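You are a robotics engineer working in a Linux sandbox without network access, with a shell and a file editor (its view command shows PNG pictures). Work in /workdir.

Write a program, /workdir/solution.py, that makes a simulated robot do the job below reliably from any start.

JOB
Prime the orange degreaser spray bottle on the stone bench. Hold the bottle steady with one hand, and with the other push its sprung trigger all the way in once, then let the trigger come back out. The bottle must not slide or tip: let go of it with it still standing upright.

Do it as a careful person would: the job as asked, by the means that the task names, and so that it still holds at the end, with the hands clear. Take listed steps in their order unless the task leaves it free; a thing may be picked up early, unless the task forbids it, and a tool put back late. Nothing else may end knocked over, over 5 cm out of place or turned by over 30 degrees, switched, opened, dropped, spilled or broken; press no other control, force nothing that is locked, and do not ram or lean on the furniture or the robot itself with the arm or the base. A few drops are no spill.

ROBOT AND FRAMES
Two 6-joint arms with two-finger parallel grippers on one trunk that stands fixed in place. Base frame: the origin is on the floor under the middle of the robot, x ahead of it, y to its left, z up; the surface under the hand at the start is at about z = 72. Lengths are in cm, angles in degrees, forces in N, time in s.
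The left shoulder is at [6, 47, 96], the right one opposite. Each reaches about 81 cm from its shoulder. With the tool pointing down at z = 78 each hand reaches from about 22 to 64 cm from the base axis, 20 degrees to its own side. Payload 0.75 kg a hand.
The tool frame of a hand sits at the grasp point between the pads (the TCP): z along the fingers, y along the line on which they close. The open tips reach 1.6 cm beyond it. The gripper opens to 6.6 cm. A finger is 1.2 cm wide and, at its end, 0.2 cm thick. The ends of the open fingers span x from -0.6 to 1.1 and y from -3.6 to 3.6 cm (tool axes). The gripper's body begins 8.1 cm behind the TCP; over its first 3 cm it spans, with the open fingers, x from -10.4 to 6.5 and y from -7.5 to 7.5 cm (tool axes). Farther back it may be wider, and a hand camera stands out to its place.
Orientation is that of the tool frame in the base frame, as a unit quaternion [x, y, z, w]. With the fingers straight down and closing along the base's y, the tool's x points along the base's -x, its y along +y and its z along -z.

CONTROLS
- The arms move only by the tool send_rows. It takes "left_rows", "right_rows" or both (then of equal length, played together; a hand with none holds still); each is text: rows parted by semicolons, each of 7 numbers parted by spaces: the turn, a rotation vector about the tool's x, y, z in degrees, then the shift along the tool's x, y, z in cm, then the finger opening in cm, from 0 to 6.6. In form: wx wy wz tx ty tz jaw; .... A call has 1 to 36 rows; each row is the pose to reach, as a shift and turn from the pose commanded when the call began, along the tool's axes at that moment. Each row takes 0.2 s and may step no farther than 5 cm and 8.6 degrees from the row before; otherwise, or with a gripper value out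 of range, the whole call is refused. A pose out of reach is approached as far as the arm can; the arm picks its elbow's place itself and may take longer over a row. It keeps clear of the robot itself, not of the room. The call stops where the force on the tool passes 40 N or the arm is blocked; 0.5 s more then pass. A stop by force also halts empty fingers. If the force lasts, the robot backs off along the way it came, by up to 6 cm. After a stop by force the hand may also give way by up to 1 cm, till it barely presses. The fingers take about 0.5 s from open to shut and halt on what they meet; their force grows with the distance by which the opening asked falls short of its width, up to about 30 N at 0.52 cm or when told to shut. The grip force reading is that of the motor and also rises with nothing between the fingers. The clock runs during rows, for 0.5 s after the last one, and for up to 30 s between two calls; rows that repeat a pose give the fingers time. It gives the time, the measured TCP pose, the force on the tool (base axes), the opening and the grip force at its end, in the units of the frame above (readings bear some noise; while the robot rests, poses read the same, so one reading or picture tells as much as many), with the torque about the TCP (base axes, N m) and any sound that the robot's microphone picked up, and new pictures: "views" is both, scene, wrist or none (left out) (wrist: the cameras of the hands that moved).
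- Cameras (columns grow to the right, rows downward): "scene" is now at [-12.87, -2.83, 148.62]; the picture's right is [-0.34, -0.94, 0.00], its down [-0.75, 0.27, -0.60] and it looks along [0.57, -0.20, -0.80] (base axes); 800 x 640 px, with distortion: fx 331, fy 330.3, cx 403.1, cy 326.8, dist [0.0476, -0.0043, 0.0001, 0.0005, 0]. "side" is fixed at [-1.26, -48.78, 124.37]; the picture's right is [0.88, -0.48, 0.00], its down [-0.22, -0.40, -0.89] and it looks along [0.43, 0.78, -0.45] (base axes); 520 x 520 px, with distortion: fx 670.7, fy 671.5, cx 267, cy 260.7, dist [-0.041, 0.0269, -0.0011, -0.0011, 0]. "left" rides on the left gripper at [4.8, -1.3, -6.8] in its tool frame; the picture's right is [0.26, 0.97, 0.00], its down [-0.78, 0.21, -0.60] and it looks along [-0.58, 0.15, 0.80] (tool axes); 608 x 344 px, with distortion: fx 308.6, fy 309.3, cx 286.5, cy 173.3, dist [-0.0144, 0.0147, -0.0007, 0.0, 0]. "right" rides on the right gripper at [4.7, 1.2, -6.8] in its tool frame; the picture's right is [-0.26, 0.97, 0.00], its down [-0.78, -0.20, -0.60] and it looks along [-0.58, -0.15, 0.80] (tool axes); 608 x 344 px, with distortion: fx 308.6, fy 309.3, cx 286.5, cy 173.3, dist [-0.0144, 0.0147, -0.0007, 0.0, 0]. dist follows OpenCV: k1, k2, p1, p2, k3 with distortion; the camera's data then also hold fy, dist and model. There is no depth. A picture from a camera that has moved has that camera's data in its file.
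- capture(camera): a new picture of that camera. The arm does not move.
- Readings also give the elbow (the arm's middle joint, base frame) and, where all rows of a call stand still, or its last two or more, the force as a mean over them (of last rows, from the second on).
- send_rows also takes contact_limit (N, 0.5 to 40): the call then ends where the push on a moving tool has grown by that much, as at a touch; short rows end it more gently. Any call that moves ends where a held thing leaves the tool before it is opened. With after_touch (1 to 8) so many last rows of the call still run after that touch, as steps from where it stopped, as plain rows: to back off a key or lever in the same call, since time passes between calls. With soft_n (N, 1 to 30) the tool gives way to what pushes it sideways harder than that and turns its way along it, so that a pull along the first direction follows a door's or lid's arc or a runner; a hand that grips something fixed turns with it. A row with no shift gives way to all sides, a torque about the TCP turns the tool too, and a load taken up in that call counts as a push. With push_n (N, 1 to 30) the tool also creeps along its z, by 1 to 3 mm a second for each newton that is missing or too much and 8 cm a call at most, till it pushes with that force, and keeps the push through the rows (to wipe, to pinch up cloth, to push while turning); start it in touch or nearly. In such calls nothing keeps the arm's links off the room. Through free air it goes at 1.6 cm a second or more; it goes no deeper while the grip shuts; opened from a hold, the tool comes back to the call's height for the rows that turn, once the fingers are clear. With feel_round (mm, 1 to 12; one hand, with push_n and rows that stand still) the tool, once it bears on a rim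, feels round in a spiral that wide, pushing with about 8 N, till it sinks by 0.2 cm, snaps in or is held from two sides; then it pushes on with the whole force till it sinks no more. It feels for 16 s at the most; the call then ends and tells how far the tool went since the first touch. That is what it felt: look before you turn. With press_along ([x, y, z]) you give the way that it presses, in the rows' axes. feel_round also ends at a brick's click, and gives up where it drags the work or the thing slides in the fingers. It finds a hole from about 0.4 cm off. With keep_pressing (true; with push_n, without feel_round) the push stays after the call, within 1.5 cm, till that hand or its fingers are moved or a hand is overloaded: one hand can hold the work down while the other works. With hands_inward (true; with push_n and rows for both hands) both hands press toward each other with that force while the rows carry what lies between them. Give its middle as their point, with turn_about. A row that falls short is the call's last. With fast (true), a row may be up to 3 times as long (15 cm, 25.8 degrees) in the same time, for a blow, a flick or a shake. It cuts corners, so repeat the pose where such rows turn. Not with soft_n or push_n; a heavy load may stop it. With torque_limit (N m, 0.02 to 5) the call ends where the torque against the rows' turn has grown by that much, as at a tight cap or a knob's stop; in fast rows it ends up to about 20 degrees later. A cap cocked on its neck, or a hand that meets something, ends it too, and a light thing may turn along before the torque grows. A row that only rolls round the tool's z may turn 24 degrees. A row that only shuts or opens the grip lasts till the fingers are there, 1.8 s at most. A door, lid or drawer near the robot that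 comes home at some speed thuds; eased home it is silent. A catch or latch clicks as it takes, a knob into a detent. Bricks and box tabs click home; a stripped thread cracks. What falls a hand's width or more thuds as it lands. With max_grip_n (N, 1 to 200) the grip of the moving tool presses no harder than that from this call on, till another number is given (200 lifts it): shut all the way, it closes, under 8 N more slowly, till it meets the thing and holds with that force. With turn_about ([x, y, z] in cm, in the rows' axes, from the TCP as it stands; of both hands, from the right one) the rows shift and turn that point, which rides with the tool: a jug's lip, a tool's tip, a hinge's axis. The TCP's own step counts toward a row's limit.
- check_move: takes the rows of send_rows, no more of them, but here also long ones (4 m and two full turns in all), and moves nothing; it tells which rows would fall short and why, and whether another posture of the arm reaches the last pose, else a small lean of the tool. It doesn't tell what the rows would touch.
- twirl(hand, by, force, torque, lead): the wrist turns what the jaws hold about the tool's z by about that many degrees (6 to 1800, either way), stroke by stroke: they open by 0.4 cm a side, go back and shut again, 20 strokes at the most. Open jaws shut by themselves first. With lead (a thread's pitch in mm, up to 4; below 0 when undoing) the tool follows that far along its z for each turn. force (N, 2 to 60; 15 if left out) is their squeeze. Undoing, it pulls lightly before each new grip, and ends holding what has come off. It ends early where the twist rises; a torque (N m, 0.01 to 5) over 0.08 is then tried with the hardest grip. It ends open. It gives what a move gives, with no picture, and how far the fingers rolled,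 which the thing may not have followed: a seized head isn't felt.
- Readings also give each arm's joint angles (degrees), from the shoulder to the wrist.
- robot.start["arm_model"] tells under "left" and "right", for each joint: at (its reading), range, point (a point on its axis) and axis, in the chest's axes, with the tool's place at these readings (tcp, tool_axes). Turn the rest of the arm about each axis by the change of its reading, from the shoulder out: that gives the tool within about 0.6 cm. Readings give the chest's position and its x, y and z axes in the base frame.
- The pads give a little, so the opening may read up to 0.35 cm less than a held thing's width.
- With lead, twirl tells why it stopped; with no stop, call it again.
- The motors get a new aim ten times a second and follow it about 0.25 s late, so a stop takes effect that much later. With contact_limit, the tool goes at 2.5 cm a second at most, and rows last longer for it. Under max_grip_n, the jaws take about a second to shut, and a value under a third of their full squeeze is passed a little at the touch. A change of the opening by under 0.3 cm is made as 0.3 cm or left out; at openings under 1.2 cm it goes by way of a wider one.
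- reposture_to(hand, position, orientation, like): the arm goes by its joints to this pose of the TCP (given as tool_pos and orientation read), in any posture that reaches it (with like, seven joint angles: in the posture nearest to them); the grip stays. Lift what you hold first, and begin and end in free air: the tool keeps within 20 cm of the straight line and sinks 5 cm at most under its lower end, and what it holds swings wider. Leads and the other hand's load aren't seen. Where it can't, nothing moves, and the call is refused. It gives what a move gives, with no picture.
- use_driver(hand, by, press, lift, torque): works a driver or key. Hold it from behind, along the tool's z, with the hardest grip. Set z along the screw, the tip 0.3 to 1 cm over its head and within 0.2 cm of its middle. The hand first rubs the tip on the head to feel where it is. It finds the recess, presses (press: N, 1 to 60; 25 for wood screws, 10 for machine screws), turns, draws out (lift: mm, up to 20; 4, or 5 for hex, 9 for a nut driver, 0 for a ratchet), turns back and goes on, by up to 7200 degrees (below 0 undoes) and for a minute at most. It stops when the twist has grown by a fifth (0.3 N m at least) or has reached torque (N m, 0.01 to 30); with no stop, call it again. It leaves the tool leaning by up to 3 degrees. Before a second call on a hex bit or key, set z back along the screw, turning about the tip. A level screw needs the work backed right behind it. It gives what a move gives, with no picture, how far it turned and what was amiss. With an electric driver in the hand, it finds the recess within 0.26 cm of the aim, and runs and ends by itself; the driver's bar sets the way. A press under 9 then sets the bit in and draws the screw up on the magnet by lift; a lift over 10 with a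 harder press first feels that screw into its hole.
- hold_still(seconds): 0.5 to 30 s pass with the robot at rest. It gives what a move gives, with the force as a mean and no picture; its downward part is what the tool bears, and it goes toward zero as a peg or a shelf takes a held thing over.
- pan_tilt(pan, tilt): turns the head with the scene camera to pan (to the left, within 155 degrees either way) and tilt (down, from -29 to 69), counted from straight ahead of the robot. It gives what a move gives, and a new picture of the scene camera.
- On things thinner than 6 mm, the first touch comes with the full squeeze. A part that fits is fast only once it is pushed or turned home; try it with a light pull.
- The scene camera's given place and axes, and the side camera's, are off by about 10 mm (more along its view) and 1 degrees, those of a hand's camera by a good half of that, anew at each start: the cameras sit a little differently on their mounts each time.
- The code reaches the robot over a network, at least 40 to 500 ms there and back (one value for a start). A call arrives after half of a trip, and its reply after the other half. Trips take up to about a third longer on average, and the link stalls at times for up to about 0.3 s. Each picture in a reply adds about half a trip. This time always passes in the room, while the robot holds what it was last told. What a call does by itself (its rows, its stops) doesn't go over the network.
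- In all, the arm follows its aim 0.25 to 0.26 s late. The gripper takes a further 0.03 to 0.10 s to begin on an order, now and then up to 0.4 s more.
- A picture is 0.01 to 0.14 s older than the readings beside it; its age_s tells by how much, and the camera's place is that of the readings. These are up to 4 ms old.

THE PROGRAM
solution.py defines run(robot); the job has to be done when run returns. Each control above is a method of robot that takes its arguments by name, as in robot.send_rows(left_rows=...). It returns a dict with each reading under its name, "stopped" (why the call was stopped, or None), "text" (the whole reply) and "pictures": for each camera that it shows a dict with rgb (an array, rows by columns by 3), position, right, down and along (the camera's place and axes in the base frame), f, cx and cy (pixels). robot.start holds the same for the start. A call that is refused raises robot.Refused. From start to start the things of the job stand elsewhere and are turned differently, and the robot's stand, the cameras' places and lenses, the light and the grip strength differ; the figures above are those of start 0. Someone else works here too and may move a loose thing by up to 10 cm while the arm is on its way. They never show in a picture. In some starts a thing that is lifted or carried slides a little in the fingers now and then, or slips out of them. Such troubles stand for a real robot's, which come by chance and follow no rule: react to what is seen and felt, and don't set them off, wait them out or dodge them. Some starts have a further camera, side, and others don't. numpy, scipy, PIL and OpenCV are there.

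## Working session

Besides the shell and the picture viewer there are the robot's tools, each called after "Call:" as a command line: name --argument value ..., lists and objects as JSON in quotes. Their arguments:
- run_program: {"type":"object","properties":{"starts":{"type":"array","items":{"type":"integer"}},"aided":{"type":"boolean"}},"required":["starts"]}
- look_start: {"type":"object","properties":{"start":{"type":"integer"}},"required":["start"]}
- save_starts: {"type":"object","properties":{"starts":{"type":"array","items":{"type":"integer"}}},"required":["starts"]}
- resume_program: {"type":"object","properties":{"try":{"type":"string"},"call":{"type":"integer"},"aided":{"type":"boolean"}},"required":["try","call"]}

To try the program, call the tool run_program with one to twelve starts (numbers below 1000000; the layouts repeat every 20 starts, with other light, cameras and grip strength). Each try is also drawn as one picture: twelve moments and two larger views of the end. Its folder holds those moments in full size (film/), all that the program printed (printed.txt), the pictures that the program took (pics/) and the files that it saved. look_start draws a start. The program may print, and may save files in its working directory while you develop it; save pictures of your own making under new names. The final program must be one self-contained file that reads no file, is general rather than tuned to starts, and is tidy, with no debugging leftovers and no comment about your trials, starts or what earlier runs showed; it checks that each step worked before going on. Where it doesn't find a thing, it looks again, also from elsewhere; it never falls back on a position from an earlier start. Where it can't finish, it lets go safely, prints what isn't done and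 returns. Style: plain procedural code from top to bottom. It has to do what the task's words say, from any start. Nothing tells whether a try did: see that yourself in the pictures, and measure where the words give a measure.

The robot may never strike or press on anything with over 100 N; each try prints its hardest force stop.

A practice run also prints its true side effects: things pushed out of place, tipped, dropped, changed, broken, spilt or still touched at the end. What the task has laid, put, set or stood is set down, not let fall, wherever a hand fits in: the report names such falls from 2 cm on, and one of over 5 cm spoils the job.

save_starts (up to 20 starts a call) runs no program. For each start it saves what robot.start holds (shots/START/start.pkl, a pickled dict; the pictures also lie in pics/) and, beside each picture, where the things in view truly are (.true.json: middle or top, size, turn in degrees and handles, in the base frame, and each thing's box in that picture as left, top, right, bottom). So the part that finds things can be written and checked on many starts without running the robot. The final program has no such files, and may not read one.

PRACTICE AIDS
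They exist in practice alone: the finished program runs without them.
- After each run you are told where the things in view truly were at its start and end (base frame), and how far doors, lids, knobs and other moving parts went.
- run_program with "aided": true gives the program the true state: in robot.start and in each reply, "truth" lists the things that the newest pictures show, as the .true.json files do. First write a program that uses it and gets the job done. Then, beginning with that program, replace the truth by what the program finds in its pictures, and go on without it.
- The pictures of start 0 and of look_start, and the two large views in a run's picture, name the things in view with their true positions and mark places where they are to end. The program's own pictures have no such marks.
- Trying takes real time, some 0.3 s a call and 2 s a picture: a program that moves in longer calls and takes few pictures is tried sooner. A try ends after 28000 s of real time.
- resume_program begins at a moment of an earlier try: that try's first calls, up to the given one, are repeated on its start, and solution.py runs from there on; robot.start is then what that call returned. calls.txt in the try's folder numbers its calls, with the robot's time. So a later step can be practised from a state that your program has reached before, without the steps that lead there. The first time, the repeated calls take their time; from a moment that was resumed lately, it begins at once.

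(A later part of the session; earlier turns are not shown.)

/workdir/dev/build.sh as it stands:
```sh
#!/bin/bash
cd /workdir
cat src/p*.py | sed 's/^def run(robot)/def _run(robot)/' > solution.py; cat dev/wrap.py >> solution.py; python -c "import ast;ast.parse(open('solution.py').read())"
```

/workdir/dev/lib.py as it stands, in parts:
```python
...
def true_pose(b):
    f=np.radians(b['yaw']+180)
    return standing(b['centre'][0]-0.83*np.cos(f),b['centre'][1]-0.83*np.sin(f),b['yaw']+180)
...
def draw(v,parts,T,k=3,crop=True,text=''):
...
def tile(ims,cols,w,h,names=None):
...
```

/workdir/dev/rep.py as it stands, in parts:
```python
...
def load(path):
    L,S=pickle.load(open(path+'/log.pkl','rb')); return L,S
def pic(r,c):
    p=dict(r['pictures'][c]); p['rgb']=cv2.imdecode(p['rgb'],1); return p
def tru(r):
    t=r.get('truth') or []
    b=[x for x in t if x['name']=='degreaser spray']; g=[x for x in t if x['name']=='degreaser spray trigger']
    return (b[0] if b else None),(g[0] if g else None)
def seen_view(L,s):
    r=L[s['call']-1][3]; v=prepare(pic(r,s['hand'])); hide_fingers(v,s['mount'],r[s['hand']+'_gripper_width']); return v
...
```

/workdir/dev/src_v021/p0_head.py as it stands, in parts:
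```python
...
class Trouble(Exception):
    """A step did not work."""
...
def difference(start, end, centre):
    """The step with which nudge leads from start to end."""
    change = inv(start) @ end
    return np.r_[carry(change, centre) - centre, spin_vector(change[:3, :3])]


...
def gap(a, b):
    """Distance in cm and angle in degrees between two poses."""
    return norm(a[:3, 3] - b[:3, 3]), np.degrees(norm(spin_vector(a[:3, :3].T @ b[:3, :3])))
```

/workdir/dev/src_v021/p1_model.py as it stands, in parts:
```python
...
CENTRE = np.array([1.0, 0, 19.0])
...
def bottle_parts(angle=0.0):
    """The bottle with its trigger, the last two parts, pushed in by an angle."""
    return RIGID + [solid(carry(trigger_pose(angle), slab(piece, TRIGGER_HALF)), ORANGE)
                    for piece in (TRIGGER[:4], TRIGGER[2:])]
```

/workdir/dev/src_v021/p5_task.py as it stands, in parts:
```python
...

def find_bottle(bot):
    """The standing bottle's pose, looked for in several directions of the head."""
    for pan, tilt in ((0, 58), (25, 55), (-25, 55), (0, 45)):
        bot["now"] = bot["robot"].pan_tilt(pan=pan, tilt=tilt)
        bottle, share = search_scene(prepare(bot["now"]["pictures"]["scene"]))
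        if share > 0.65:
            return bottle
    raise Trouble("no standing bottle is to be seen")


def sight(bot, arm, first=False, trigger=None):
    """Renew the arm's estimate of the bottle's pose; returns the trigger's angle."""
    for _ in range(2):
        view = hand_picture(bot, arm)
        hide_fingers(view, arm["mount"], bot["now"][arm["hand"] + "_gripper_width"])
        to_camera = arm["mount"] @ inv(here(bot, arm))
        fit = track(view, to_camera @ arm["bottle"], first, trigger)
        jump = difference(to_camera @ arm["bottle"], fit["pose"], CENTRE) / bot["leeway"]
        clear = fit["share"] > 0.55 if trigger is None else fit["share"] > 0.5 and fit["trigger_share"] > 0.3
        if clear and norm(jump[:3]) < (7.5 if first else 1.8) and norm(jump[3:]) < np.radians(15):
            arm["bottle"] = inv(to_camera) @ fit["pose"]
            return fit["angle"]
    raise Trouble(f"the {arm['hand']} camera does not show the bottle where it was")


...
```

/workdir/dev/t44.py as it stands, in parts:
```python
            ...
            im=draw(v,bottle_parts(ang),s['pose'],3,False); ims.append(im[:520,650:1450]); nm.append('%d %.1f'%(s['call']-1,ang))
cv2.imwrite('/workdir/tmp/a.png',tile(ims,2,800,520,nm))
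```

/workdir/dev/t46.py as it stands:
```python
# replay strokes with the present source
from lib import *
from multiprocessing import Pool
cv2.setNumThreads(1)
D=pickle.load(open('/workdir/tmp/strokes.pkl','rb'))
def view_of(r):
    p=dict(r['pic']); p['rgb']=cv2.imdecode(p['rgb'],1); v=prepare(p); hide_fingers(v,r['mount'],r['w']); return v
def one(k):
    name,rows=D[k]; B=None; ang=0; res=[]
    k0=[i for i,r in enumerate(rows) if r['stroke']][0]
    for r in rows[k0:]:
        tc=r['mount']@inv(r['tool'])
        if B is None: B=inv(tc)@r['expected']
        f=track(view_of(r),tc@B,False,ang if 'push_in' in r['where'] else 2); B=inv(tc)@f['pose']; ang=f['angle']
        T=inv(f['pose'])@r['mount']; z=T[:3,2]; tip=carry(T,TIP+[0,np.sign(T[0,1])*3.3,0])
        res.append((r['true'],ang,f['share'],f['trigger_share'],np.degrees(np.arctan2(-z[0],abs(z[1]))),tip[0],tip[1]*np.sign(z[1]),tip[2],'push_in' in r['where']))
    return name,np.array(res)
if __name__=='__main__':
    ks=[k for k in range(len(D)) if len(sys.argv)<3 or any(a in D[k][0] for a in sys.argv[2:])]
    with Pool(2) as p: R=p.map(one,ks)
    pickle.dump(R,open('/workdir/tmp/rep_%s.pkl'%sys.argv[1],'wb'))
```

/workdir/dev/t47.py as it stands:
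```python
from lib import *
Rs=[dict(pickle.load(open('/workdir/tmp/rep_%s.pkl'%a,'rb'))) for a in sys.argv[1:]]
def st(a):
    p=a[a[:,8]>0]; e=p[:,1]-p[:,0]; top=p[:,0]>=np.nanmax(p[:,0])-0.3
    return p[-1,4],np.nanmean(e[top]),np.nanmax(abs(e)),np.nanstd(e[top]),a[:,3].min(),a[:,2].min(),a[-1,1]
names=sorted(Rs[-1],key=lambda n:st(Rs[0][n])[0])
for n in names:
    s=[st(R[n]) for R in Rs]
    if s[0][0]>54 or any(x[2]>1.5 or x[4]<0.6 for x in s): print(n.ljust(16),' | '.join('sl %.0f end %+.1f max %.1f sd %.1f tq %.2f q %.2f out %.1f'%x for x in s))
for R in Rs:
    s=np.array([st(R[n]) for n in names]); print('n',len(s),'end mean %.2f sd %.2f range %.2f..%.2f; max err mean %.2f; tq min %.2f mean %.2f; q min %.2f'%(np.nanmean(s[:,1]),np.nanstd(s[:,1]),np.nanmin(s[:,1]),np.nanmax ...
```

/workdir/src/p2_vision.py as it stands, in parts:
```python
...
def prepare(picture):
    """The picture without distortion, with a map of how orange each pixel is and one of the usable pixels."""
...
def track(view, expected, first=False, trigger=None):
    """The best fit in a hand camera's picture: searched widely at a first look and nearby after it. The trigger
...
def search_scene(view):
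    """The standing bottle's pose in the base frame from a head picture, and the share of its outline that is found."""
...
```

```bash
cd /workdir/dev && python - <<'E'
import pickle,numpy as np
np.set_printoptions(suppress=True,precision=2,linewidth=200)
R=dict(pickle.load(open('/workdir/tmp/rep_a.pkl','rb')))
for n in ('022_start12063','016_start5003'): print(n); print(R[n][:,:8])
E
export OMP_NUM_THREADS=1 OPENBLAS_NUM_THREADS=1; timeout 570 python t46.py a && python t47.py base a | tail -28
```

```text
022_start12063
[[-0.    0.74  0.72  0.91 60.67  5.41 -0.07 16.84]
 [-0.    0.99  0.71  0.91 61.83  5.05 -0.1  16.8 ]
 [-0.    1.34  0.71  0.89 62.74  4.74 -0.1  16.71]
 [-0.    1.44  0.7   0.87 63.6   4.46 -0.13 16.76]
 [ 1.7   3.26  0.68  0.81 64.55  4.31 -0.1  16.71]
 [ 6.    7.09  0.67  0.87 65.6   4.1  -0.11 16.62]
 [ 9.5  10.64  0.68  0.89 66.58  3.9  -0.12 16.57]
 [13.3  13.93  0.65  0.9  67.56  3.69 -0.13 16.39]
 [15.8  16.29  0.65  0.91 68.19  3.55 -0.13 16.38]
 [16.9  17.05  0.66  0.92 68.21  3.53 -0.15 16.38]
 [17.5  17.71  0.65  0.9  68.2   3.5  -0.15 16.38]
 [20.   19.85  0.65  0.9  68.55  3.39 -0.18 16.39]
 [20.   20.16  0.65  0.89 68.82  3.36 -0.17 16.39]
 [20.   20.2   0.63  0.86 69.14  3.33 -0.16 16.37]
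 [20.   21.63  0.64  0.74 69.26  3.23 -0.12 16.34]
 [-0.   -0.6   0.63  0.85 58.66  6.2   0.12 16.69]]
016_start5003
[[-0.    1.05  0.75  0.92 60.67  5.36 -0.13 16.35]
 [-0.    1.35  0.76  0.94 61.75  4.98 -0.16 16.57]
 [-0.    1.01  0.74  0.93 63.49  4.55 -0.22 16.58]
 [-0.    1.43  0.75  0.92 64.11  4.39 -0.15 16.45]
 [ 1.3   2.79  0.74  0.92 64.78  4.28 -0.14 16.42]
 [ 4.6   5.73  0.74  0.94 65.79  4.07 -0.14 16.16]
 [ 6.6   7.47  0.7   0.88 66.2   3.97 -0.16 16.14]
 [10.8  11.49  0.72  0.95 67.18  3.74 -0.16 16.1 ]
 [14.4  14.92  0.73  0.95 67.91  3.54 -0.19 16.09]
 [18.6  19.11  0.71  0.89 68.99  3.29 -0.19 16.07]
 [19.9  20.54  0.72  0.87 69.28  3.2  -0.19 16.08]
 [20.   21.03  0.7   0.84 69.93  3.13 -0.17 16.08]
 [20.   21.09  0.7   0.86 70.08  3.13 -0.16 16.08]
 [-0.    0.11  0.7   0.91 59.62  5.84  0.05 16.09]]
016_start5031    sl 22 end +0.4 max 0.4 sd 0.0 tq 0.60 q 0.80 out 0.5 | sl 22 end +0.4 max 0.4 sd 0.0 tq 0.60 q 0.80 out 0.5
011_start106     sl 30 end +0.6 max 0.7 sd 0.0 tq 0.50 q 0.73 out -0.2 | sl 30 end +0.6 max 0.7 sd 0.0 tq 0.50 q 0.73 out -0.2
016_start5010    sl 45 end +0.8 max 0.9 sd 0.1 tq 0.58 q 0.76 out -0.1 | sl 45 end +0.8 max 0.9 sd 0.1 tq 0.58 q 0.76 out -0.1
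018_start7857    sl 57 end +1.0 max 1.2 sd 0.1 tq 0.75 q 0.77 out 0.0 | sl 57 end +1.0 max 1.2 sd 0.0 tq 0.75 q 0.77 out 0.0
011_start83      sl 58 end +0.4 max 1.0 sd 0.1 tq 0.80 q 0.63 out 0.5 | sl 58 end +0.3 max 1.0 sd 0.0 tq 0.80 q 0.63 out 0.5
011_start730016  sl 60 end +0.2 max 0.3 sd 0.0 tq 0.92 q 0.76 out 17.8 | sl 60 end +0.2 max 0.3 sd 0.0 tq 0.92 q 0.75 out 17.8
011_start512343  sl 60 end -0.2 max 1.0 sd 0.0 tq 0.82 q 0.61 out 0.7 | sl 60 end +0.4 max 1.0 sd 0.1 tq 0.81 q 0.65 out 0.8
011_start62      sl 60 end +0.9 max 0.9 sd 0.0 tq 0.86 q 0.72 out 0.5 | sl 60 end +0.9 max 0.9 sd 0.0 tq 0.86 q 0.72 out 0.5
011_start176     sl 61 end +0.0 max 0.3 sd 0.0 tq 0.86 q 0.73 out 20.0 | sl 61 end +0.1 max 0.3 sd 0.0 tq 0.86 q 0.73 out 20.1
013_start242     sl 62 end +0.7 max 0.7 sd 0.0 tq 0.86 q 0.75 out 0.5 | sl 62 end +0.7 max 0.8 sd 0.0 tq 0.86 q 0.75 out 0.5
012_start62      sl 63 end +0.6 max 0.6 sd 0.0 tq 0.87 q 0.72 out 0.5 | sl 63 end +0.4 max 0.6 sd 0.0 tq 0.85 q 0.72 out 0.5
020_start242     sl 63 end +0.8 max 0.8 sd 0.0 tq 0.82 q 0.75 out 0.5 | sl 63 end +0.8 max 0.8 sd 0.0 tq 0.82 q 0.75 out 0.5
019_start9002    sl 63 end +0.7 max 0.7 sd 0.0 tq 0.88 q 0.77 out 0.5 | sl 63 end +0.6 max 0.6 sd 0.0 tq 0.88 q 0.77 out 0.5
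019_start242     sl 64 end +0.8 max 0.9 sd 0.0 tq 0.85 q 0.74 out 0.8 | sl 64 end +0.9 max 0.9 sd 0.0 tq 0.85 q 0.74 out 0.8
016_start5136    sl 64 end +0.4 max 0.5 sd 0.0 tq 0.83 q 0.75 out 0.0 | sl 64 end +0.4 max 0.5 sd 0.0 tq 0.83 q 0.75 out 0.0
012_start176     sl 66 end -0.2 max 0.4 sd 0.0 tq 0.83 q 0.72 out 0.5 | sl 66 end -0.2 max 0.4 sd 0.0 tq 0.82 q 0.72 out 0.5
012_start730016  sl 66 end +0.3 max 0.3 sd 0.0 tq 0.89 q 0.75 out 0.2 | sl 66 end +0.3 max 0.3 sd 0.1 tq 0.89 q 0.75 out 0.2
015_start4063    sl 68 end +0.2 max 0.3 sd 0.0 tq 0.92 q 0.81 out 0.0 | sl 68 end +0.2 max 0.3 sd 0.0 tq 0.92 q 0.82 out 0.1
022_start12063   sl 68 end +5.1 max 6.1 sd 1.2 tq 0.28 q 0.62 out 0.6 | sl 69 end +0.5 max 1.6 sd 0.7 tq 0.74 q 0.63 out -0.6
012_start83      sl 69 end +0.6 max 2.0 sd 0.0 tq 0.70 q 0.63 out -0.2 | sl 68 end +0.4 max 1.7 sd 0.1 tq 0.71 q 0.66 out -0.0
016_start5023    sl 70 end +1.6 max 2.4 sd 0.2 tq 0.90 q 0.67 out -0.3 | sl 70 end +0.8 max 1.5 sd 0.1 tq 0.91 q 0.70 out -0.3
016_start4063    sl 70 end +1.1 max 1.1 sd 0.0 tq 0.86 q 0.68 out -0.1 | sl 70 end +0.4 max 1.2 sd 0.1 tq 0.88 q 0.68 out -0.1
016_start5003    sl 70 end +1.2 max 1.7 sd 0.2 tq 0.89 q 0.67 out 0.0 | sl 70 end +0.9 max 1.5 sd 0.2 tq 0.84 q 0.70 out 0.1
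n 83 end mean 0.58 sd 0.60 range -0.24..5.12; max err mean 0.75; tq min 0.28 mean 0.81; q min 0.61
n 83 end mean 0.50 sd 0.27 range -0.18..1.15; max err mean 0.69; tq min 0.50 mean 0.82; q min 0.63
```

```bash
cd /workdir/dev && cat > t48.py <<'E'
# regression of first looks and head-camera searches: old source against the present one
from rep import *
from multiprocessing import Pool
cv2.setNumThreads(1)
old={}; exec(''.join(open(f).read() for f in sorted(glob.glob('/workdir/dev/src_v021/p*.py'))),old)
def one(path):
    L,S=load(path); out=[]
    for s in S:
        if s['first']:
            v=seen_view(L,s); a=old['track'](v,s['expected'],True); b=track(v,s['expected'],True)
            d=difference(a['pose'],b['pose'],CENTRE); out.append((path.split('/')[-1],'first',a['share'],b['share'],norm(d[:3]),np.degrees(norm(d[3:]))))
    r=[x[3] for x in L if x[1]=='pan_tilt'][0]; v=prepare(pic(r,'scene')); bt=tru(r)[0]
    if bt:
        b,q=search_scene(v); out.append((path.split('/')[-1],'scene',q,q,*gap(b,true_pose(bt))))
    return out
if __name__=='__main__':
    P=[p for p in sorted(glob.glob('/workdir/runs/0[12]*')) if os.path.exists(p+'/log.pkl') and p.split('/')[-1][:3] in ('016','019','020','022','015')]
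    with Pool(2) as p: R=sum(p.map(one,P,1),[])
    for kind in ('first','scene'):
        a=np.array([r[2:] for r in R if r[1]==kind]); print(kind,len(a),'min',a.min(0),'mean',a.mean(0),'max',a.max(0))
    for r in R:
        if r[1]=='first' and (r[4]>0.3 or r[5]>2): print(r)
E
export OMP_NUM_THREADS=1 OPENBLAS_NUM_THREADS=1; time timeout 570 python t48.py; sed -n '/^def outline/,/^def match_orange/p' ../src/p2_vision.py
```

```text
first 74 min [0.75 0.75 0.   0.  ] mean [0.85 0.85 0.01 0.06] max [0.94 0.94 0.25 0.91]
scene 35 min [0.66 0.66 0.47 0.04] mean [0.87 0.87 1.68 1.16] max [0.97 0.97 4.18 4.66]
def outline(view, parts, pose, spacing):
    """Visible points of the parts' outlines: place, pixel, outward normal, whether it is on the trigger,
    and whether it has orange inside and outside."""
    rows = []
    for k, (corners, _, _) in enumerate(parts):
        seen = carry(pose, corners)
        if seen[:, 2].min() < 1:
            continue
        pixels = project(view, seen)
        a = cv2.convexHull(pixels.astype(np.float32), returnPoints=False).ravel()
        b = np.roll(a, -1)
        edge = pixels[b] - pixels[a]
        length = norm(edge, axis=1) + 1e-9
        run = np.arange(spacing / 2, length.sum(), spacing)
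        j = np.searchsorted(np.cumsum(length), run)
        f = 1 - (np.cumsum(length)[j] - run) / length[j]
        f = (f / (f + (1 - f) * seen[b[j], 2] / seen[a[j], 2]))[:, None]
        rows.append(np.column_stack([corners[a[j]] * (1 - f) + corners[b[j]] * f, edge[j, 1] / length[j],
                                     -edge[j, 0] / length[j], np.full(len(j), k)]))
    rows = np.vstack(rows + [np.zeros((0, 6))])
    pixels = project(view, carry(pose, rows[:, :3]))
    spot = np.clip(pixels, 0, np.array(view["usable"].shape[::-1]) - 1).astype(int)
    inside = view["usable"][spot[:, 1], spot[:, 0]] * (abs(spot - pixels).max(1) < 1) > 0
    rows, pixels = rows[inside], pixels[inside]
    # A ray that just misses the part tells whether the point is hidden, and what lies behind it.
    seen, eye = carry(pose, rows[:, :3]), inv(pose)[:3, 3]
    rays = (seen + np.insert(rows[:, 3:5], 2, 0, axis=1) * 0.7 * seen[:, 2:] / view["lens"][0, 0]) @ pose[:3, :3]
    own, behind, nearest = rows[:, 5].astype(int), np.full(len(rows), -1), np.full(len(rows), np.inf)
    for k, (_, _, planes) in enumerate(parts):
        rate = rays @ planes[:, :3].T
        depth = -(planes[:, :3] @ eye + planes[:, 3]) / np.where(abs(rate) < 1e-9, 1e-9, rate)
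        enter, leave = np.where(rate < 0, depth, -np.inf).max(1), np.where(rate >= 0, depth, np.inf).min(1)
        hit = (enter < leave) & (leave > 0) & (enter < nearest) & (own != k)
        nearest[hit], behind[hit] = enter[hit], k
    colours = np.array([colour for _, colour, _ in parts] + [-1])[np.column_stack([own, behind])]
    on_trigger = own >= len(RIGID)
    keep = (nearest > 0.995) & ((colours[:, 0] != colours[:, 1]) | (on_trigger & (behind < len(RIGID))))
    return rows[keep, :3], pixels[keep], rows[keep, 3:5], on_trigger[keep], colours[keep] == ORANGE


def find_edges(view, pixels, normals, sides, reach):
    """Offset of the best edge along each normal, and its weight, which is 0 where there is none."""
    lines, along = across(pixels, normals, reach), normals[:, None, ::-1] * [-1, 1]
    rgb = sum(sample(view["rgb"], lines + k * along) for k in (-1.2, 0, 1.2)) / 3
    orange, usable = sample(view["orange"], lines), sample(view["usable"], lines)
    strength = np.sqrt(norm(rgb[:, 3:-1] - rgb[:, 1:-3], axis=2) / 12)
    inner, outer = (np.where(sides[:, [k]], seen, 1 - seen) for k, seen in enumerate((orange[:, :-4], orange[:, 4:])))
    agreement = np.where(sides[:, :1] != sides[:, 1:], np.sqrt(np.clip(inner + outer - 1, 0, 1)),
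                         0.8 * np.minimum(inner, outer))
    score = strength * agreement * usable[:, :-4] * usable[:, 4:]
    offset, height = peaks(score * np.exp(-0.5 * np.linspace(-1.1, 1.1, score.shape[1]) ** 2), reach)
    return offset, np.minimum(height, 1.2) * (height > 0.4)


def fit_outline(view, pose, angle, spread, reaches, spacing=4.0):
    """The bottle's pose in the camera's frame and its trigger's angle, drawn onto the edges from a guess that is
    good to the given spread, with the shares of the whole outline and of the trigger's that are found."""
    guess, guessed_angle = pose, angle
    for reach in reaches:
        points, pixels, normals, on_trigger, sides = outline(view, bottle_parts(angle), pose, spacing)
        if len(points) < 25:
            return dict(pose=pose, angle=angle, share=0.0, trigger_share=0.0)
        offset, weight = find_edges(view, pixels, normals, sides, reach)
        slope = np.column_stack([slopes(view, pose, points, normals, CENTRE),
                                 np.radians(slopes(view, pose, points, normals, PIVOT)[:, 4]) * on_trigger])
        away = np.r_[difference(guess, pose, CENTRE), angle - guessed_angle]
        step = robust_step(slope, offset, weight, reach, away, spread)
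        pose, angle = nudge(pose, step, CENTRE), angle + step[6]
    found = (weight > 0) * np.exp(-0.5 * (offset - slope @ step) ** 2)
    return dict(pose=pose, angle=angle, share=found.sum() / max(len(found), 100),
                trigger_share=found[on_trigger].sum() / max(on_trigger.sum(), 15))


def match_orange(view, pose, radius, scales):
real	0m50.417s
user	1m35.465s
sys	0m1.108s
```

```bash
cd /workdir/dev && cat > t49.py <<'E'
from rep import *
from multiprocessing import Pool
cv2.setNumThreads(1)
old={}; exec(''.join(open(f).read() for f in sorted(glob.glob('/workdir/dev/src_v021/p*.py'))),old)
def one(f):
    m=json.load(open(f[:-4]+'.json')); m['rgb']=cv2.imread(f)[...,::-1].copy(); v=prepare(m)
    a,qa=old['search_scene'](v); b,qb=search_scene(v)
    return f[14:],qa,qb,(gap(a,b) if a is not None and b is not None else (9,9))
if __name__=='__main__':
    F=[f for f in sorted(glob.glob('/workdir/runs/0[12]*/pics/*_scene.png')) if '000_' not in f and f.split('/')[3][:3] in ('014','016','017','019','020','021')]
    print(len(F))
    with Pool(2) as p: R=p.map(one,F,1)
    q=np.array([r[1:3] for r in R]); print('old/new percentiles',np.percentile(q,[0,5,25,50],axis=0).T)
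    for r in sorted(R,key=lambda r:r[2])[:10]: print(r[0],'%.2f %.2f'%r[1:3],np.round(r[3],1))
    print('max gap',np.max([r[3] for r in R],0))
E
export OMP_NUM_THREADS=1 OPENBLAS_NUM_THREADS=1; time timeout 570 python t49.py
```

```text
126
old/new percentiles [[0.66 0.76 0.85 0.88]
 [0.66 0.75 0.86 0.89]]
020_start7010/pics/113_scene.png 0.66 0.66 [0. 0.]
019_start7010/pics/009_scene.png 0.66 0.66 [0.  0.1]
020_start7010/pics/009_scene.png 0.67 0.67 [0.  0.1]
019_start7010/pics/118_scene.png 0.68 0.67 [0.  0.1]
017_start7010/pics/009_scene.png 0.67 0.68 [0.  0.1]
017_start7010/pics/115_scene.png 0.75 0.75 [0.1 0.3]
021_start12063/pics/008_scene.png 0.76 0.75 [0. 0.]
020_start9118/pics/100_scene.png 0.76 0.76 [0.  0.1]
020_start9118/pics/008_scene.png 0.77 0.77 [0. 0.]
016_start5023/pics/102_scene.png 0.81 0.81 [0. 0.]
max gap [0.24 2.27]
real	1m35.346s
user	3m6.466s
sys	0m1.682s
```

```bash
cd /workdir/dev && cat > t50.py <<'E'
from rep import *
ims=[];nm=[]
for f in ('020_start7010/pics/009_scene','021_start12063/pics/008_scene','020_start9118/pics/008_scene'):
    f='/workdir/runs/'+f; m=json.load(open(f+'.json')); m['rgb']=cv2.imread(f+'.png')[...,::-1].copy(); v=prepare(m)
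    fits=[]; fo=fit_outline
    import lib
    def spy(*a,**k):
        r=fo(*a,**k); fits.append(r); return r
    lib.fit_outline=spy; b,q=search_scene(v); lib.fit_outline=fo
    best=max(fits,key=lambda r:r['share']); print(f[14:],q,np.round([r['share'] for r in fits],2))
    ims.append(draw(v,bottle_parts(),best['pose'],7,True)); nm.append(f[14:28])
    v2=dict(v,rgb=np.repeat(v['orange'][...,None]*255,3,2)); ims.append(draw(v2,bottle_parts(),best['pose'],7,True)); nm.append('')
cv2.imwrite('/workdir/tmp/a.png',tile(ims,6,300,560,nm))
E
python t50.py
```

```text
020_start7010/pics/009_scene 0.6696551493549042 [0.28 0.29 0.47 0.44 0.42 0.36 0.23 0.4  0.43 0.43 0.67 0.63 0.65 0.47 0.46 0.38 0.28 0.33]
021_start12063/pics/008_scene 0.7511524766095641 [0.13 0.13 0.16 0.16 0.16 0.14 0.16 0.2  0.17 0.17 0.16 0.17 0.16 0.19 0.17 0.14 0.17 0.15 0.39 0.36 0.54 0.54 0.54 0.54 0.47 0.45 0.51 0.49 0.43 0.75 0.74 0.75 0.58 0.48 0.45 0.35]
020_start9118/pics/008_scene 0.7681256200527815 [0.24 0.57 0.57 0.56 0.55 0.42 0.41 0.45 0.45 0.44 0.76 0.76 0.77 0.55 0.49 0.42 0.42 0.32]
```

View /workdir/tmp/a.png

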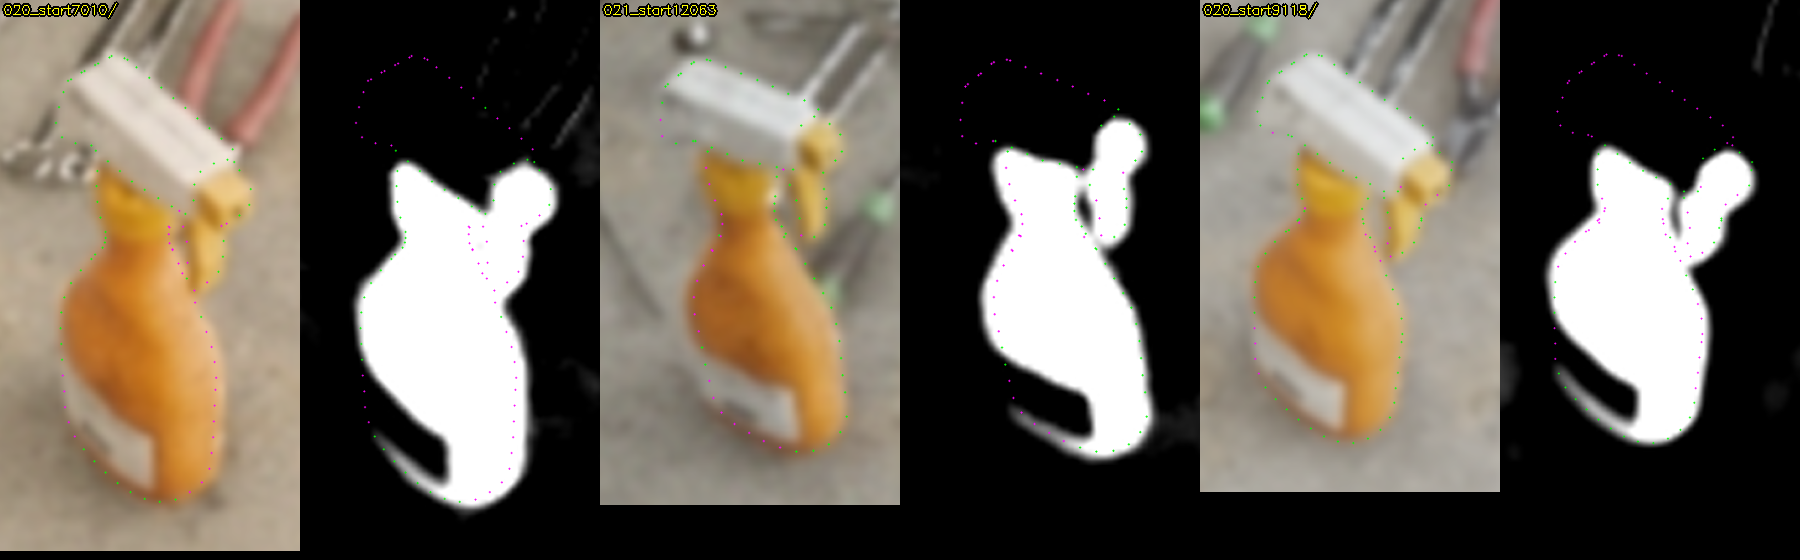

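```bash
cd /workdir && python - <<'E'
import glob
p=[f for f in glob.glob('src/p*.py') if 'def find_bottle' in open(f).read()][0]; s=open(p).read()
old=s[s.index('def find_bottle('):s.index('def sight(')]
new='''def find_bottle(bot):
    """The standing bottle's pose. Unless it is seen clearly, the head looks in other directions as well."""
    fits = []
    for pan, tilt in ((0, 58), (25, 55), (-25, 55), (0, 45)):
        bot["now"] = bot["robot"].pan_tilt(pan=pan, tilt=tilt)
        fits.append(search_scene(prepare(bot["now"]["pictures"]["scene"])))
        bottle, share = max(fits, key=lambda fit: fit[1])
        if share > 0.65:
            break
    if share < 0.5:
        raise Trouble("no standing bottle is to be seen")
    return bottle


'''
open(p,'w').write(s.replace(old,new))
E
bash dev/build.sh; cat src/p*.py | awk 'length>120' | wc -l
```

```text
0
```

Call:
run_program --starts '[12063,14003,14023,14043,14002,14016]' --aided true

```text
start 12063: the program ran to its end; ended at 128 s after 80 calls; force stops 0; side effects: none; picture: runs/023_start12063/film.png
truly, at the start (base frame, cm): degreaser spray middle [49.2, 10.9, 83.2], turned 57.0 degrees; degreaser spray trigger middle [47.6, 8.3, 90.0], turned to -0.0 degrees (shut 0.0, open 20.0); pliers middle [61.7, -6.8, 72.8], turned 160.0 degrees; small ring spanner middle [64.8, -3.3, 72.4], turned 157.0 degrees; cover bolt middle [55.0, 25.4, 72.4], turned -26.0 degrees; cover bolt middle [57.0, 32.4, 72.4], turned 51.0 degrees; flat screwdriver middle [64.8, 6.0, 73.1], turned -24.0 degrees; long ring spanner middle [67.7, -1.8, 72.4], turned 156.0 degrees; flywheel nut middle [62.5, 28.5, 72.5], turned -70.0 degrees; bent holding rod middle [63.9, 20.6, 72.3], turned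 -152.0 degrees; magneto cover middle [71.0, 44.3, 74.6], turned -104.0 degrees; cover bolt middle [55.6, 58.9, 72.4], turned -9.0 degrees; long t-spanner middle [72.5, 9.1, 72.7], turned -115.0 degrees; puller bolt middle [75.5, 17.5, 77.9], turned to 0.0 degrees (shut 0.0, open 1440.0)
truly, at the end (base frame, cm): degreaser spray middle [49.3, 10.9, 83.2], turned 57.0 degrees; degreaser spray trigger middle [47.6, 8.3, 90.0], turned to -0.0 degrees (shut 0.0, open 20.0)
truly, parts that move: degreaser spray trigger turns from 0 (shut) to 20 (open) degrees: -0 at the start, -0 to 20 on the way, -0 at the end; puller bolt turns from 0 (shut) to 1440 (open) degrees: 0 at the start, 0 to 0 on the way, 0 at the end; puller spindle slides from 0 (shut) to 6 (open) mm: 0 at the start, 0 to 0 on the way, 0 at the end
Primed. The bottle stands upright, 0.1 cm from where it was found.

start 14003: the program ran to its end; ended at 141 s after 79 calls; force stops 0; side effects: none; picture: runs/023_start14003/film.png
truly, at the start (base frame, cm): degreaser spray middle [49.2, 10.9, 83.2], turned 57.0 degrees; degreaser spray trigger middle [47.6, 8.3, 90.0], turned to -0.0 degrees (shut 0.0, open 20.0); cover bolt middle [57.0, 32.4, 72.4], turned 51.0 degrees; cover bolt middle [55.0, 25.4, 72.4], turned -26.0 degrees; pliers middle [61.7, -6.8, 72.8], turned 160.0 degrees; flywheel nut middle [62.5, 28.5, 72.5], turned -70.0 degrees; small ring spanner middle [64.8, -3.3, 72.4], turned 157.0 degrees; long ring spanner middle [67.7, -1.8, 72.4], turned 156.0 degrees; flat screwdriver middle [64.8, 6.0, 73.1], turned -24.0 degrees; bent holding rod middle [63.9, 20.6, 72.3], turned -152.0 degrees; magneto cover middle [71.0, 44.3, 74.6], turned -104.0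 degrees; cover bolt middle [55.6, 58.9, 72.4], turned -9.0 degrees; cover bolt middle [60.0, 61.8, 72.4], turned -49.0 degrees; puller bolt middle [75.5, 17.5, 77.9], turned to 0.0 degrees (shut 0.0, open 1440.0); puller spindle middle [75.5, 17.5, 75.6], slid to 0.0 (shut 0.0, open 0.6); flywheel puller middle [75.5, 17.5, 74.0], turned -90.0 degrees
truly, at the end (base frame, cm): degreaser spray middle [49.3, 10.8, 83.2], turned 57.0 degrees; degreaser spray trigger middle [47.7, 8.3, 90.0], turned to -0.0 degrees (shut 0.0, open 20.0)
truly, parts that move: degreaser spray trigger turns from 0 (shut) to 20 (open) degrees: -0 at the start, -0 to 20 on the way, -0 at the end; puller bolt turns from 0 (shut) to 1440 (open) degrees: 0 at the start, 0 to 0 on the way, 0 at the end; puller spindle slides from 0 (shut) to 6 (open) mm: 0 at the start, 0 to 0 on the way, 0 at the end
Primed. The bottle stands upright, 0.1 cm from where it was found.

start 14023: the program ran to its end; ended at 138 s after 82 calls; force stops 0; side effects: none; picture: runs/023_start14023/film.png
truly, at the start (base frame, cm): degreaser spray middle [49.2, 10.9, 83.2], turned 57.0 degrees; degreaser spray trigger middle [47.6, 8.3, 90.0], turned to -0.0 degrees (shut 0.0, open 20.0); cover bolt middle [55.0, 25.4, 72.4], turned -26.0 degrees; cover bolt middle [57.0, 32.4, 72.4], turned 51.0 degrees; flywheel nut middle [62.5, 28.5, 72.5], turned -70.0 degrees; bent holding rod middle [63.9, 20.6, 72.3], turned -152.0 degrees; magneto cover middle [71.0, 44.3, 74.6], turned -104.0 degrees; cover bolt middle [55.6, 58.9, 72.4], turned -9.0 degrees; flat screwdriver middle [64.8, 6.0, 73.1], turned -24.0 degrees; puller bolt middle [75.5, 17.5, 77.9], turned to 0.0 degrees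 (shut 0.0, open 1440.0); puller spindle middle [75.5, 17.5, 75.6], slid to 0.0 (shut 0.0, open 0.6); pliers middle [61.7, -6.8, 72.8], turned 160.0 degrees; flywheel puller middle [75.5, 17.5, 74.0], turned -90.0 degrees; cover bolt middle [60.0, 61.8, 72.4], turned -49.0 degrees; small ring spanner middle [64.8, -3.3, 72.4], turned 157.0 degrees
truly, at the end (base frame, cm): degreaser spray middle [49.3, 10.9, 83.2], turned 57.0 degrees; degreaser spray trigger middle [47.6, 8.3, 90.0], turned to -0.0 degrees (shut 0.0, open 20.0)
truly, parts that move: degreaser spray trigger turns from 0 (shut) to 20 (open) degrees: -0 at the start, -0 to 20 on the way, -0 at the end; puller bolt turns from 0 (shut) to 1440 (open) degrees: 0 at the start, 0 to 0 on the way, 0 at the end; puller spindle slides from 0 (shut) to 6 (open) mm: 0 at the start, 0 to 0 on the way, 0 at the end
Primed. The bottle stands upright, 0.1 cm from where it was found.

start 14043: the program ran to its end; ended at 156 s after 80 calls; force stops 0; side effects: none; picture: runs/023_start14043/film.png
truly, at the start (base frame, cm): degreaser spray middle [49.2, 10.9, 83.2], turned 57.0 degrees; degreaser spray trigger middle [47.6, 8.3, 90.0], turned to -0.0 degrees (shut 0.0, open 20.0); cover bolt middle [55.0, 25.4, 72.4], turned -26.0 degrees; cover bolt middle [57.0, 32.4, 72.4], turned 51.0 degrees; flywheel nut middle [62.5, 28.5, 72.5], turned -70.0 degrees; bent holding rod middle [63.9, 20.6, 72.3], turned -152.0 degrees; pliers middle [61.7, -6.8, 72.8], turned 160.0 degrees; cover bolt middle [55.6, 58.9, 72.4], turned -9.0 degrees; magneto cover middle [71.0, 44.3, 74.6], turned -104.0 degrees; flat screwdriver middle [64.8, 6.0, 73.1], turned -24.0 degrees; small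 ring spanner middle [64.8, -3.3, 72.4], turned 157.0 degrees; long ring spanner middle [67.7, -1.8, 72.4], turned 156.0 degrees; puller bolt middle [75.5, 17.5, 77.9], turned to 0.0 degrees (shut 0.0, open 1440.0)
truly, at the end (base frame, cm): degreaser spray middle [49.3, 10.9, 83.2], turned 56.0 degrees; degreaser spray trigger middle [47.6, 8.3, 90.0], turned to -0.0 degrees (shut 0.0, open 20.0)
truly, parts that move: degreaser spray trigger turns from 0 (shut) to 20 (open) degrees: -0 at the start, -0 to 20 on the way, -0 at the end; puller bolt turns from 0 (shut) to 1440 (open) degrees: 0 at the start, 0 to 0 on the way, 0 at the end; puller spindle slides from 0 (shut) to 6 (open) mm: 0 at the start, 0 to 0 on the way, 0 at the end
Primed. The bottle stands upright, 0.1 cm from where it was found.

start 14002: the program ran to its end; ended at 168 s after 85 calls; force stops 0; side effects: none; picture: runs/023_start14002/film.png
truly, at the start (base frame, cm): degreaser spray middle [46.7, 8.9, 83.2], turned -78.0 degrees; degreaser spray trigger middle [46.1, 11.9, 90.0], turned to -0.0 degrees (shut 0.0, open 20.0); cover bolt middle [55.0, 30.4, 72.4], turned -26.0 degrees; cover bolt middle [57.1, 37.4, 72.4], turned 51.0 degrees; flywheel nut middle [62.5, 33.5, 72.5], turned -70.0 degrees; bent holding rod middle [63.9, 25.6, 72.3], turned -152.0 degrees; flat screwdriver middle [64.8, 11.0, 73.1], turned -24.0 degrees; pliers middle [61.7, -1.8, 72.8], turned 160.0 degrees
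truly, at the end (base frame, cm): degreaser spray middle [46.7, 8.8, 83.2], turned -78.0 degrees; degreaser spray trigger middle [46.0, 11.8, 90.0], turned to -0.0 degrees (shut 0.0, open 20.0)
truly, parts that move: degreaser spray trigger turns from 0 (shut) to 20 (open) degrees: -0 at the start, -0 to 20 on the way, -0 at the end; puller bolt turns from 0 (shut) to 1440 (open) degrees: 0 at the start, 0 to 0 on the way, 0 at the end; puller spindle slides from 0 (shut) to 6 (open) mm: 0 at the start, 0 to 0 on the way, 0 at the end
Primed. The bottle stands upright, 0.3 cm from where it was found.

start 14016: the program ran to its end; ended at 140 s after 86 calls; force stops 0; side effects: none; picture: runs/023_start14016/film.png
truly, at the start (base frame, cm): degreaser spray middle [33.2, -15.2, 83.2], turned -78.0 degrees; degreaser spray trigger middle [32.6, -12.2, 90.0], turned to -0.0 degrees (shut 0.0, open 20.0); flat screwdriver middle [54.8, 1.0, 73.1], turned -24.0 degrees; pliers middle [51.7, -11.8, 72.8], turned 160.0 degrees; small ring spanner middle [54.8, -8.3, 72.4], turned 157.0 degrees; cover bolt middle [45.0, 20.4, 72.4], turned -26.0 degrees; long ring spanner middle [57.7, -6.8, 72.4], turned 156.0 degrees; bent holding rod middle [53.9, 15.6, 72.3], turned -152.0 degrees; cover bolt middle [47.0, 27.4, 72.4], turned 51.0 degrees; flywheel nut middle [52.5, 23.5, 72.5], turned -70.0 degrees; puller bolt middle [65.5, 12.5, 77.9], turned to 0.0 degrees (shut 0.0, open 1440.0); short t-spanner middle [63.2, 6.4, 73.0], turned -117.0 degrees
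truly, at the end (base frame, cm): degreaser spray middle [33.2, -15.2, 83.2], turned -78.0 degrees; degreaser spray trigger middle [32.6, -12.2, 90.0], turned to -0.0 degrees (shut 0.0, open 20.0); cover bolt middle [45.6, 53.9, 72.4], turned -9.0 degrees; cover bolt middle [47.0, 27.4, 72.4], turned 51.0 degrees; cover bolt middle [45.0, 20.4, 72.4], turned -26.0 degrees; cover bolt middle [50.0, 56.8, 72.4], turned -49.0 degrees
truly, parts that move: degreaser spray trigger turns from 0 (shut) to 20 (open) degrees: -0 at the start, -0 to 20 on the way, -0 at the end; puller bolt turns from 0 (shut) to 1440 (open) degrees: 0 at the start, 0 to 0 on the way, 0 at the end; puller spindle slides from 0 (shut) to 6 (open) mm: 0 at the start, 0 to 0 on the way, 0 at the end
Primed. The bottle stands upright, 0.1 cm from where it was found.
```

```bash
cd /workdir/dev && python sum.py 023; cd /workdir && cat src/p*.py > solution.py && python - <<'E'
import ast,re
s=open('/workdir/solution.py').read(); t=ast.parse(s)
names=[n.name for n in t.body if isinstance(n,(ast.FunctionDef,ast.ClassDef))]+[x.id for n in t.body if isinstance(n,ast.Assign) for tg in n.targets for x in ast.walk(tg) if isinstance(x,ast.Name)]
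print('unused:',[n for n in names if len(re.findall(r'\b'+n+r'\b',s))<2], 'lines',s.count('\n'), 'debug' , re.findall(r'pickle|open\(|truth|imwrite',s))
E
md5sum solution.py
```

```text
023_start12063 move 0.4/0.1 tilt 1 yaw 1 w2.75 F come 16,18 push 23,26 back 21 q 0.68 0.58 jump 2.9 0.8 slant 70 y -0.18..-0.08 z 16.38..16.92 n 14 tq 0.84 ang 20.0/20.0 20.2/20.0 f 3
023_start14002 move 0.2/0.1 tilt 1 yaw 0 w2.79 F come 21,19 push 22,25 back 21 q 0.76 0.75 jump 2.1 0.4 slant 63 y -0.40..-0.11 z 16.16..16.65 n 15 tq 0.86 ang 20.5/20.0 20.5/20.0 f 8
023_start14003 move 0.4/0.1 tilt 2 yaw 1 w2.74 F come 17,18 push 22,24 back 23 q 0.67 0.57 jump 3.5 0.8 slant 71 y 0.00..0.10 z 16.18..16.80 n 13 tq 0.66 ang 21.1/20.0 20.9/20.0 f 2
023_start14016 move 0.1/0.0 tilt 0 yaw 1 w2.38 F come 14,21 push 23,30 back 24 q 0.80 0.74 jump 1.7 0.4 slant 67 y -0.16..0.08 z 16.34..17.05 n 17 tq 0.89 ang 20.2/20.0 20.2/20.0 f 10
023_start14023 move 0.3/0.1 tilt 1 yaw 1 w2.77 F come 18,18 push 21,17 back 22 q 0.72 0.67 jump 5.0 0.6 slant 70 y -0.17..-0.06 z 16.11..16.60 n 13 tq 0.89 ang 20.6/20.0 20.5/20.0 f 3
023_start14043 move 0.4/0.1 tilt 1 yaw 1 w2.79 F come 16,19 push 20,23 back 22 q 0.71 0.70 jump 3.0 0.7 slant 70 y -0.19..-0.07 z 16.11..16.52 n 14 tq 0.88 ang 20.6/20.0 20.6/20.0 f 3
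unused: [] lines 908 debug []
87b8277bef546d11d7a949de2d35c366  solution.py
```

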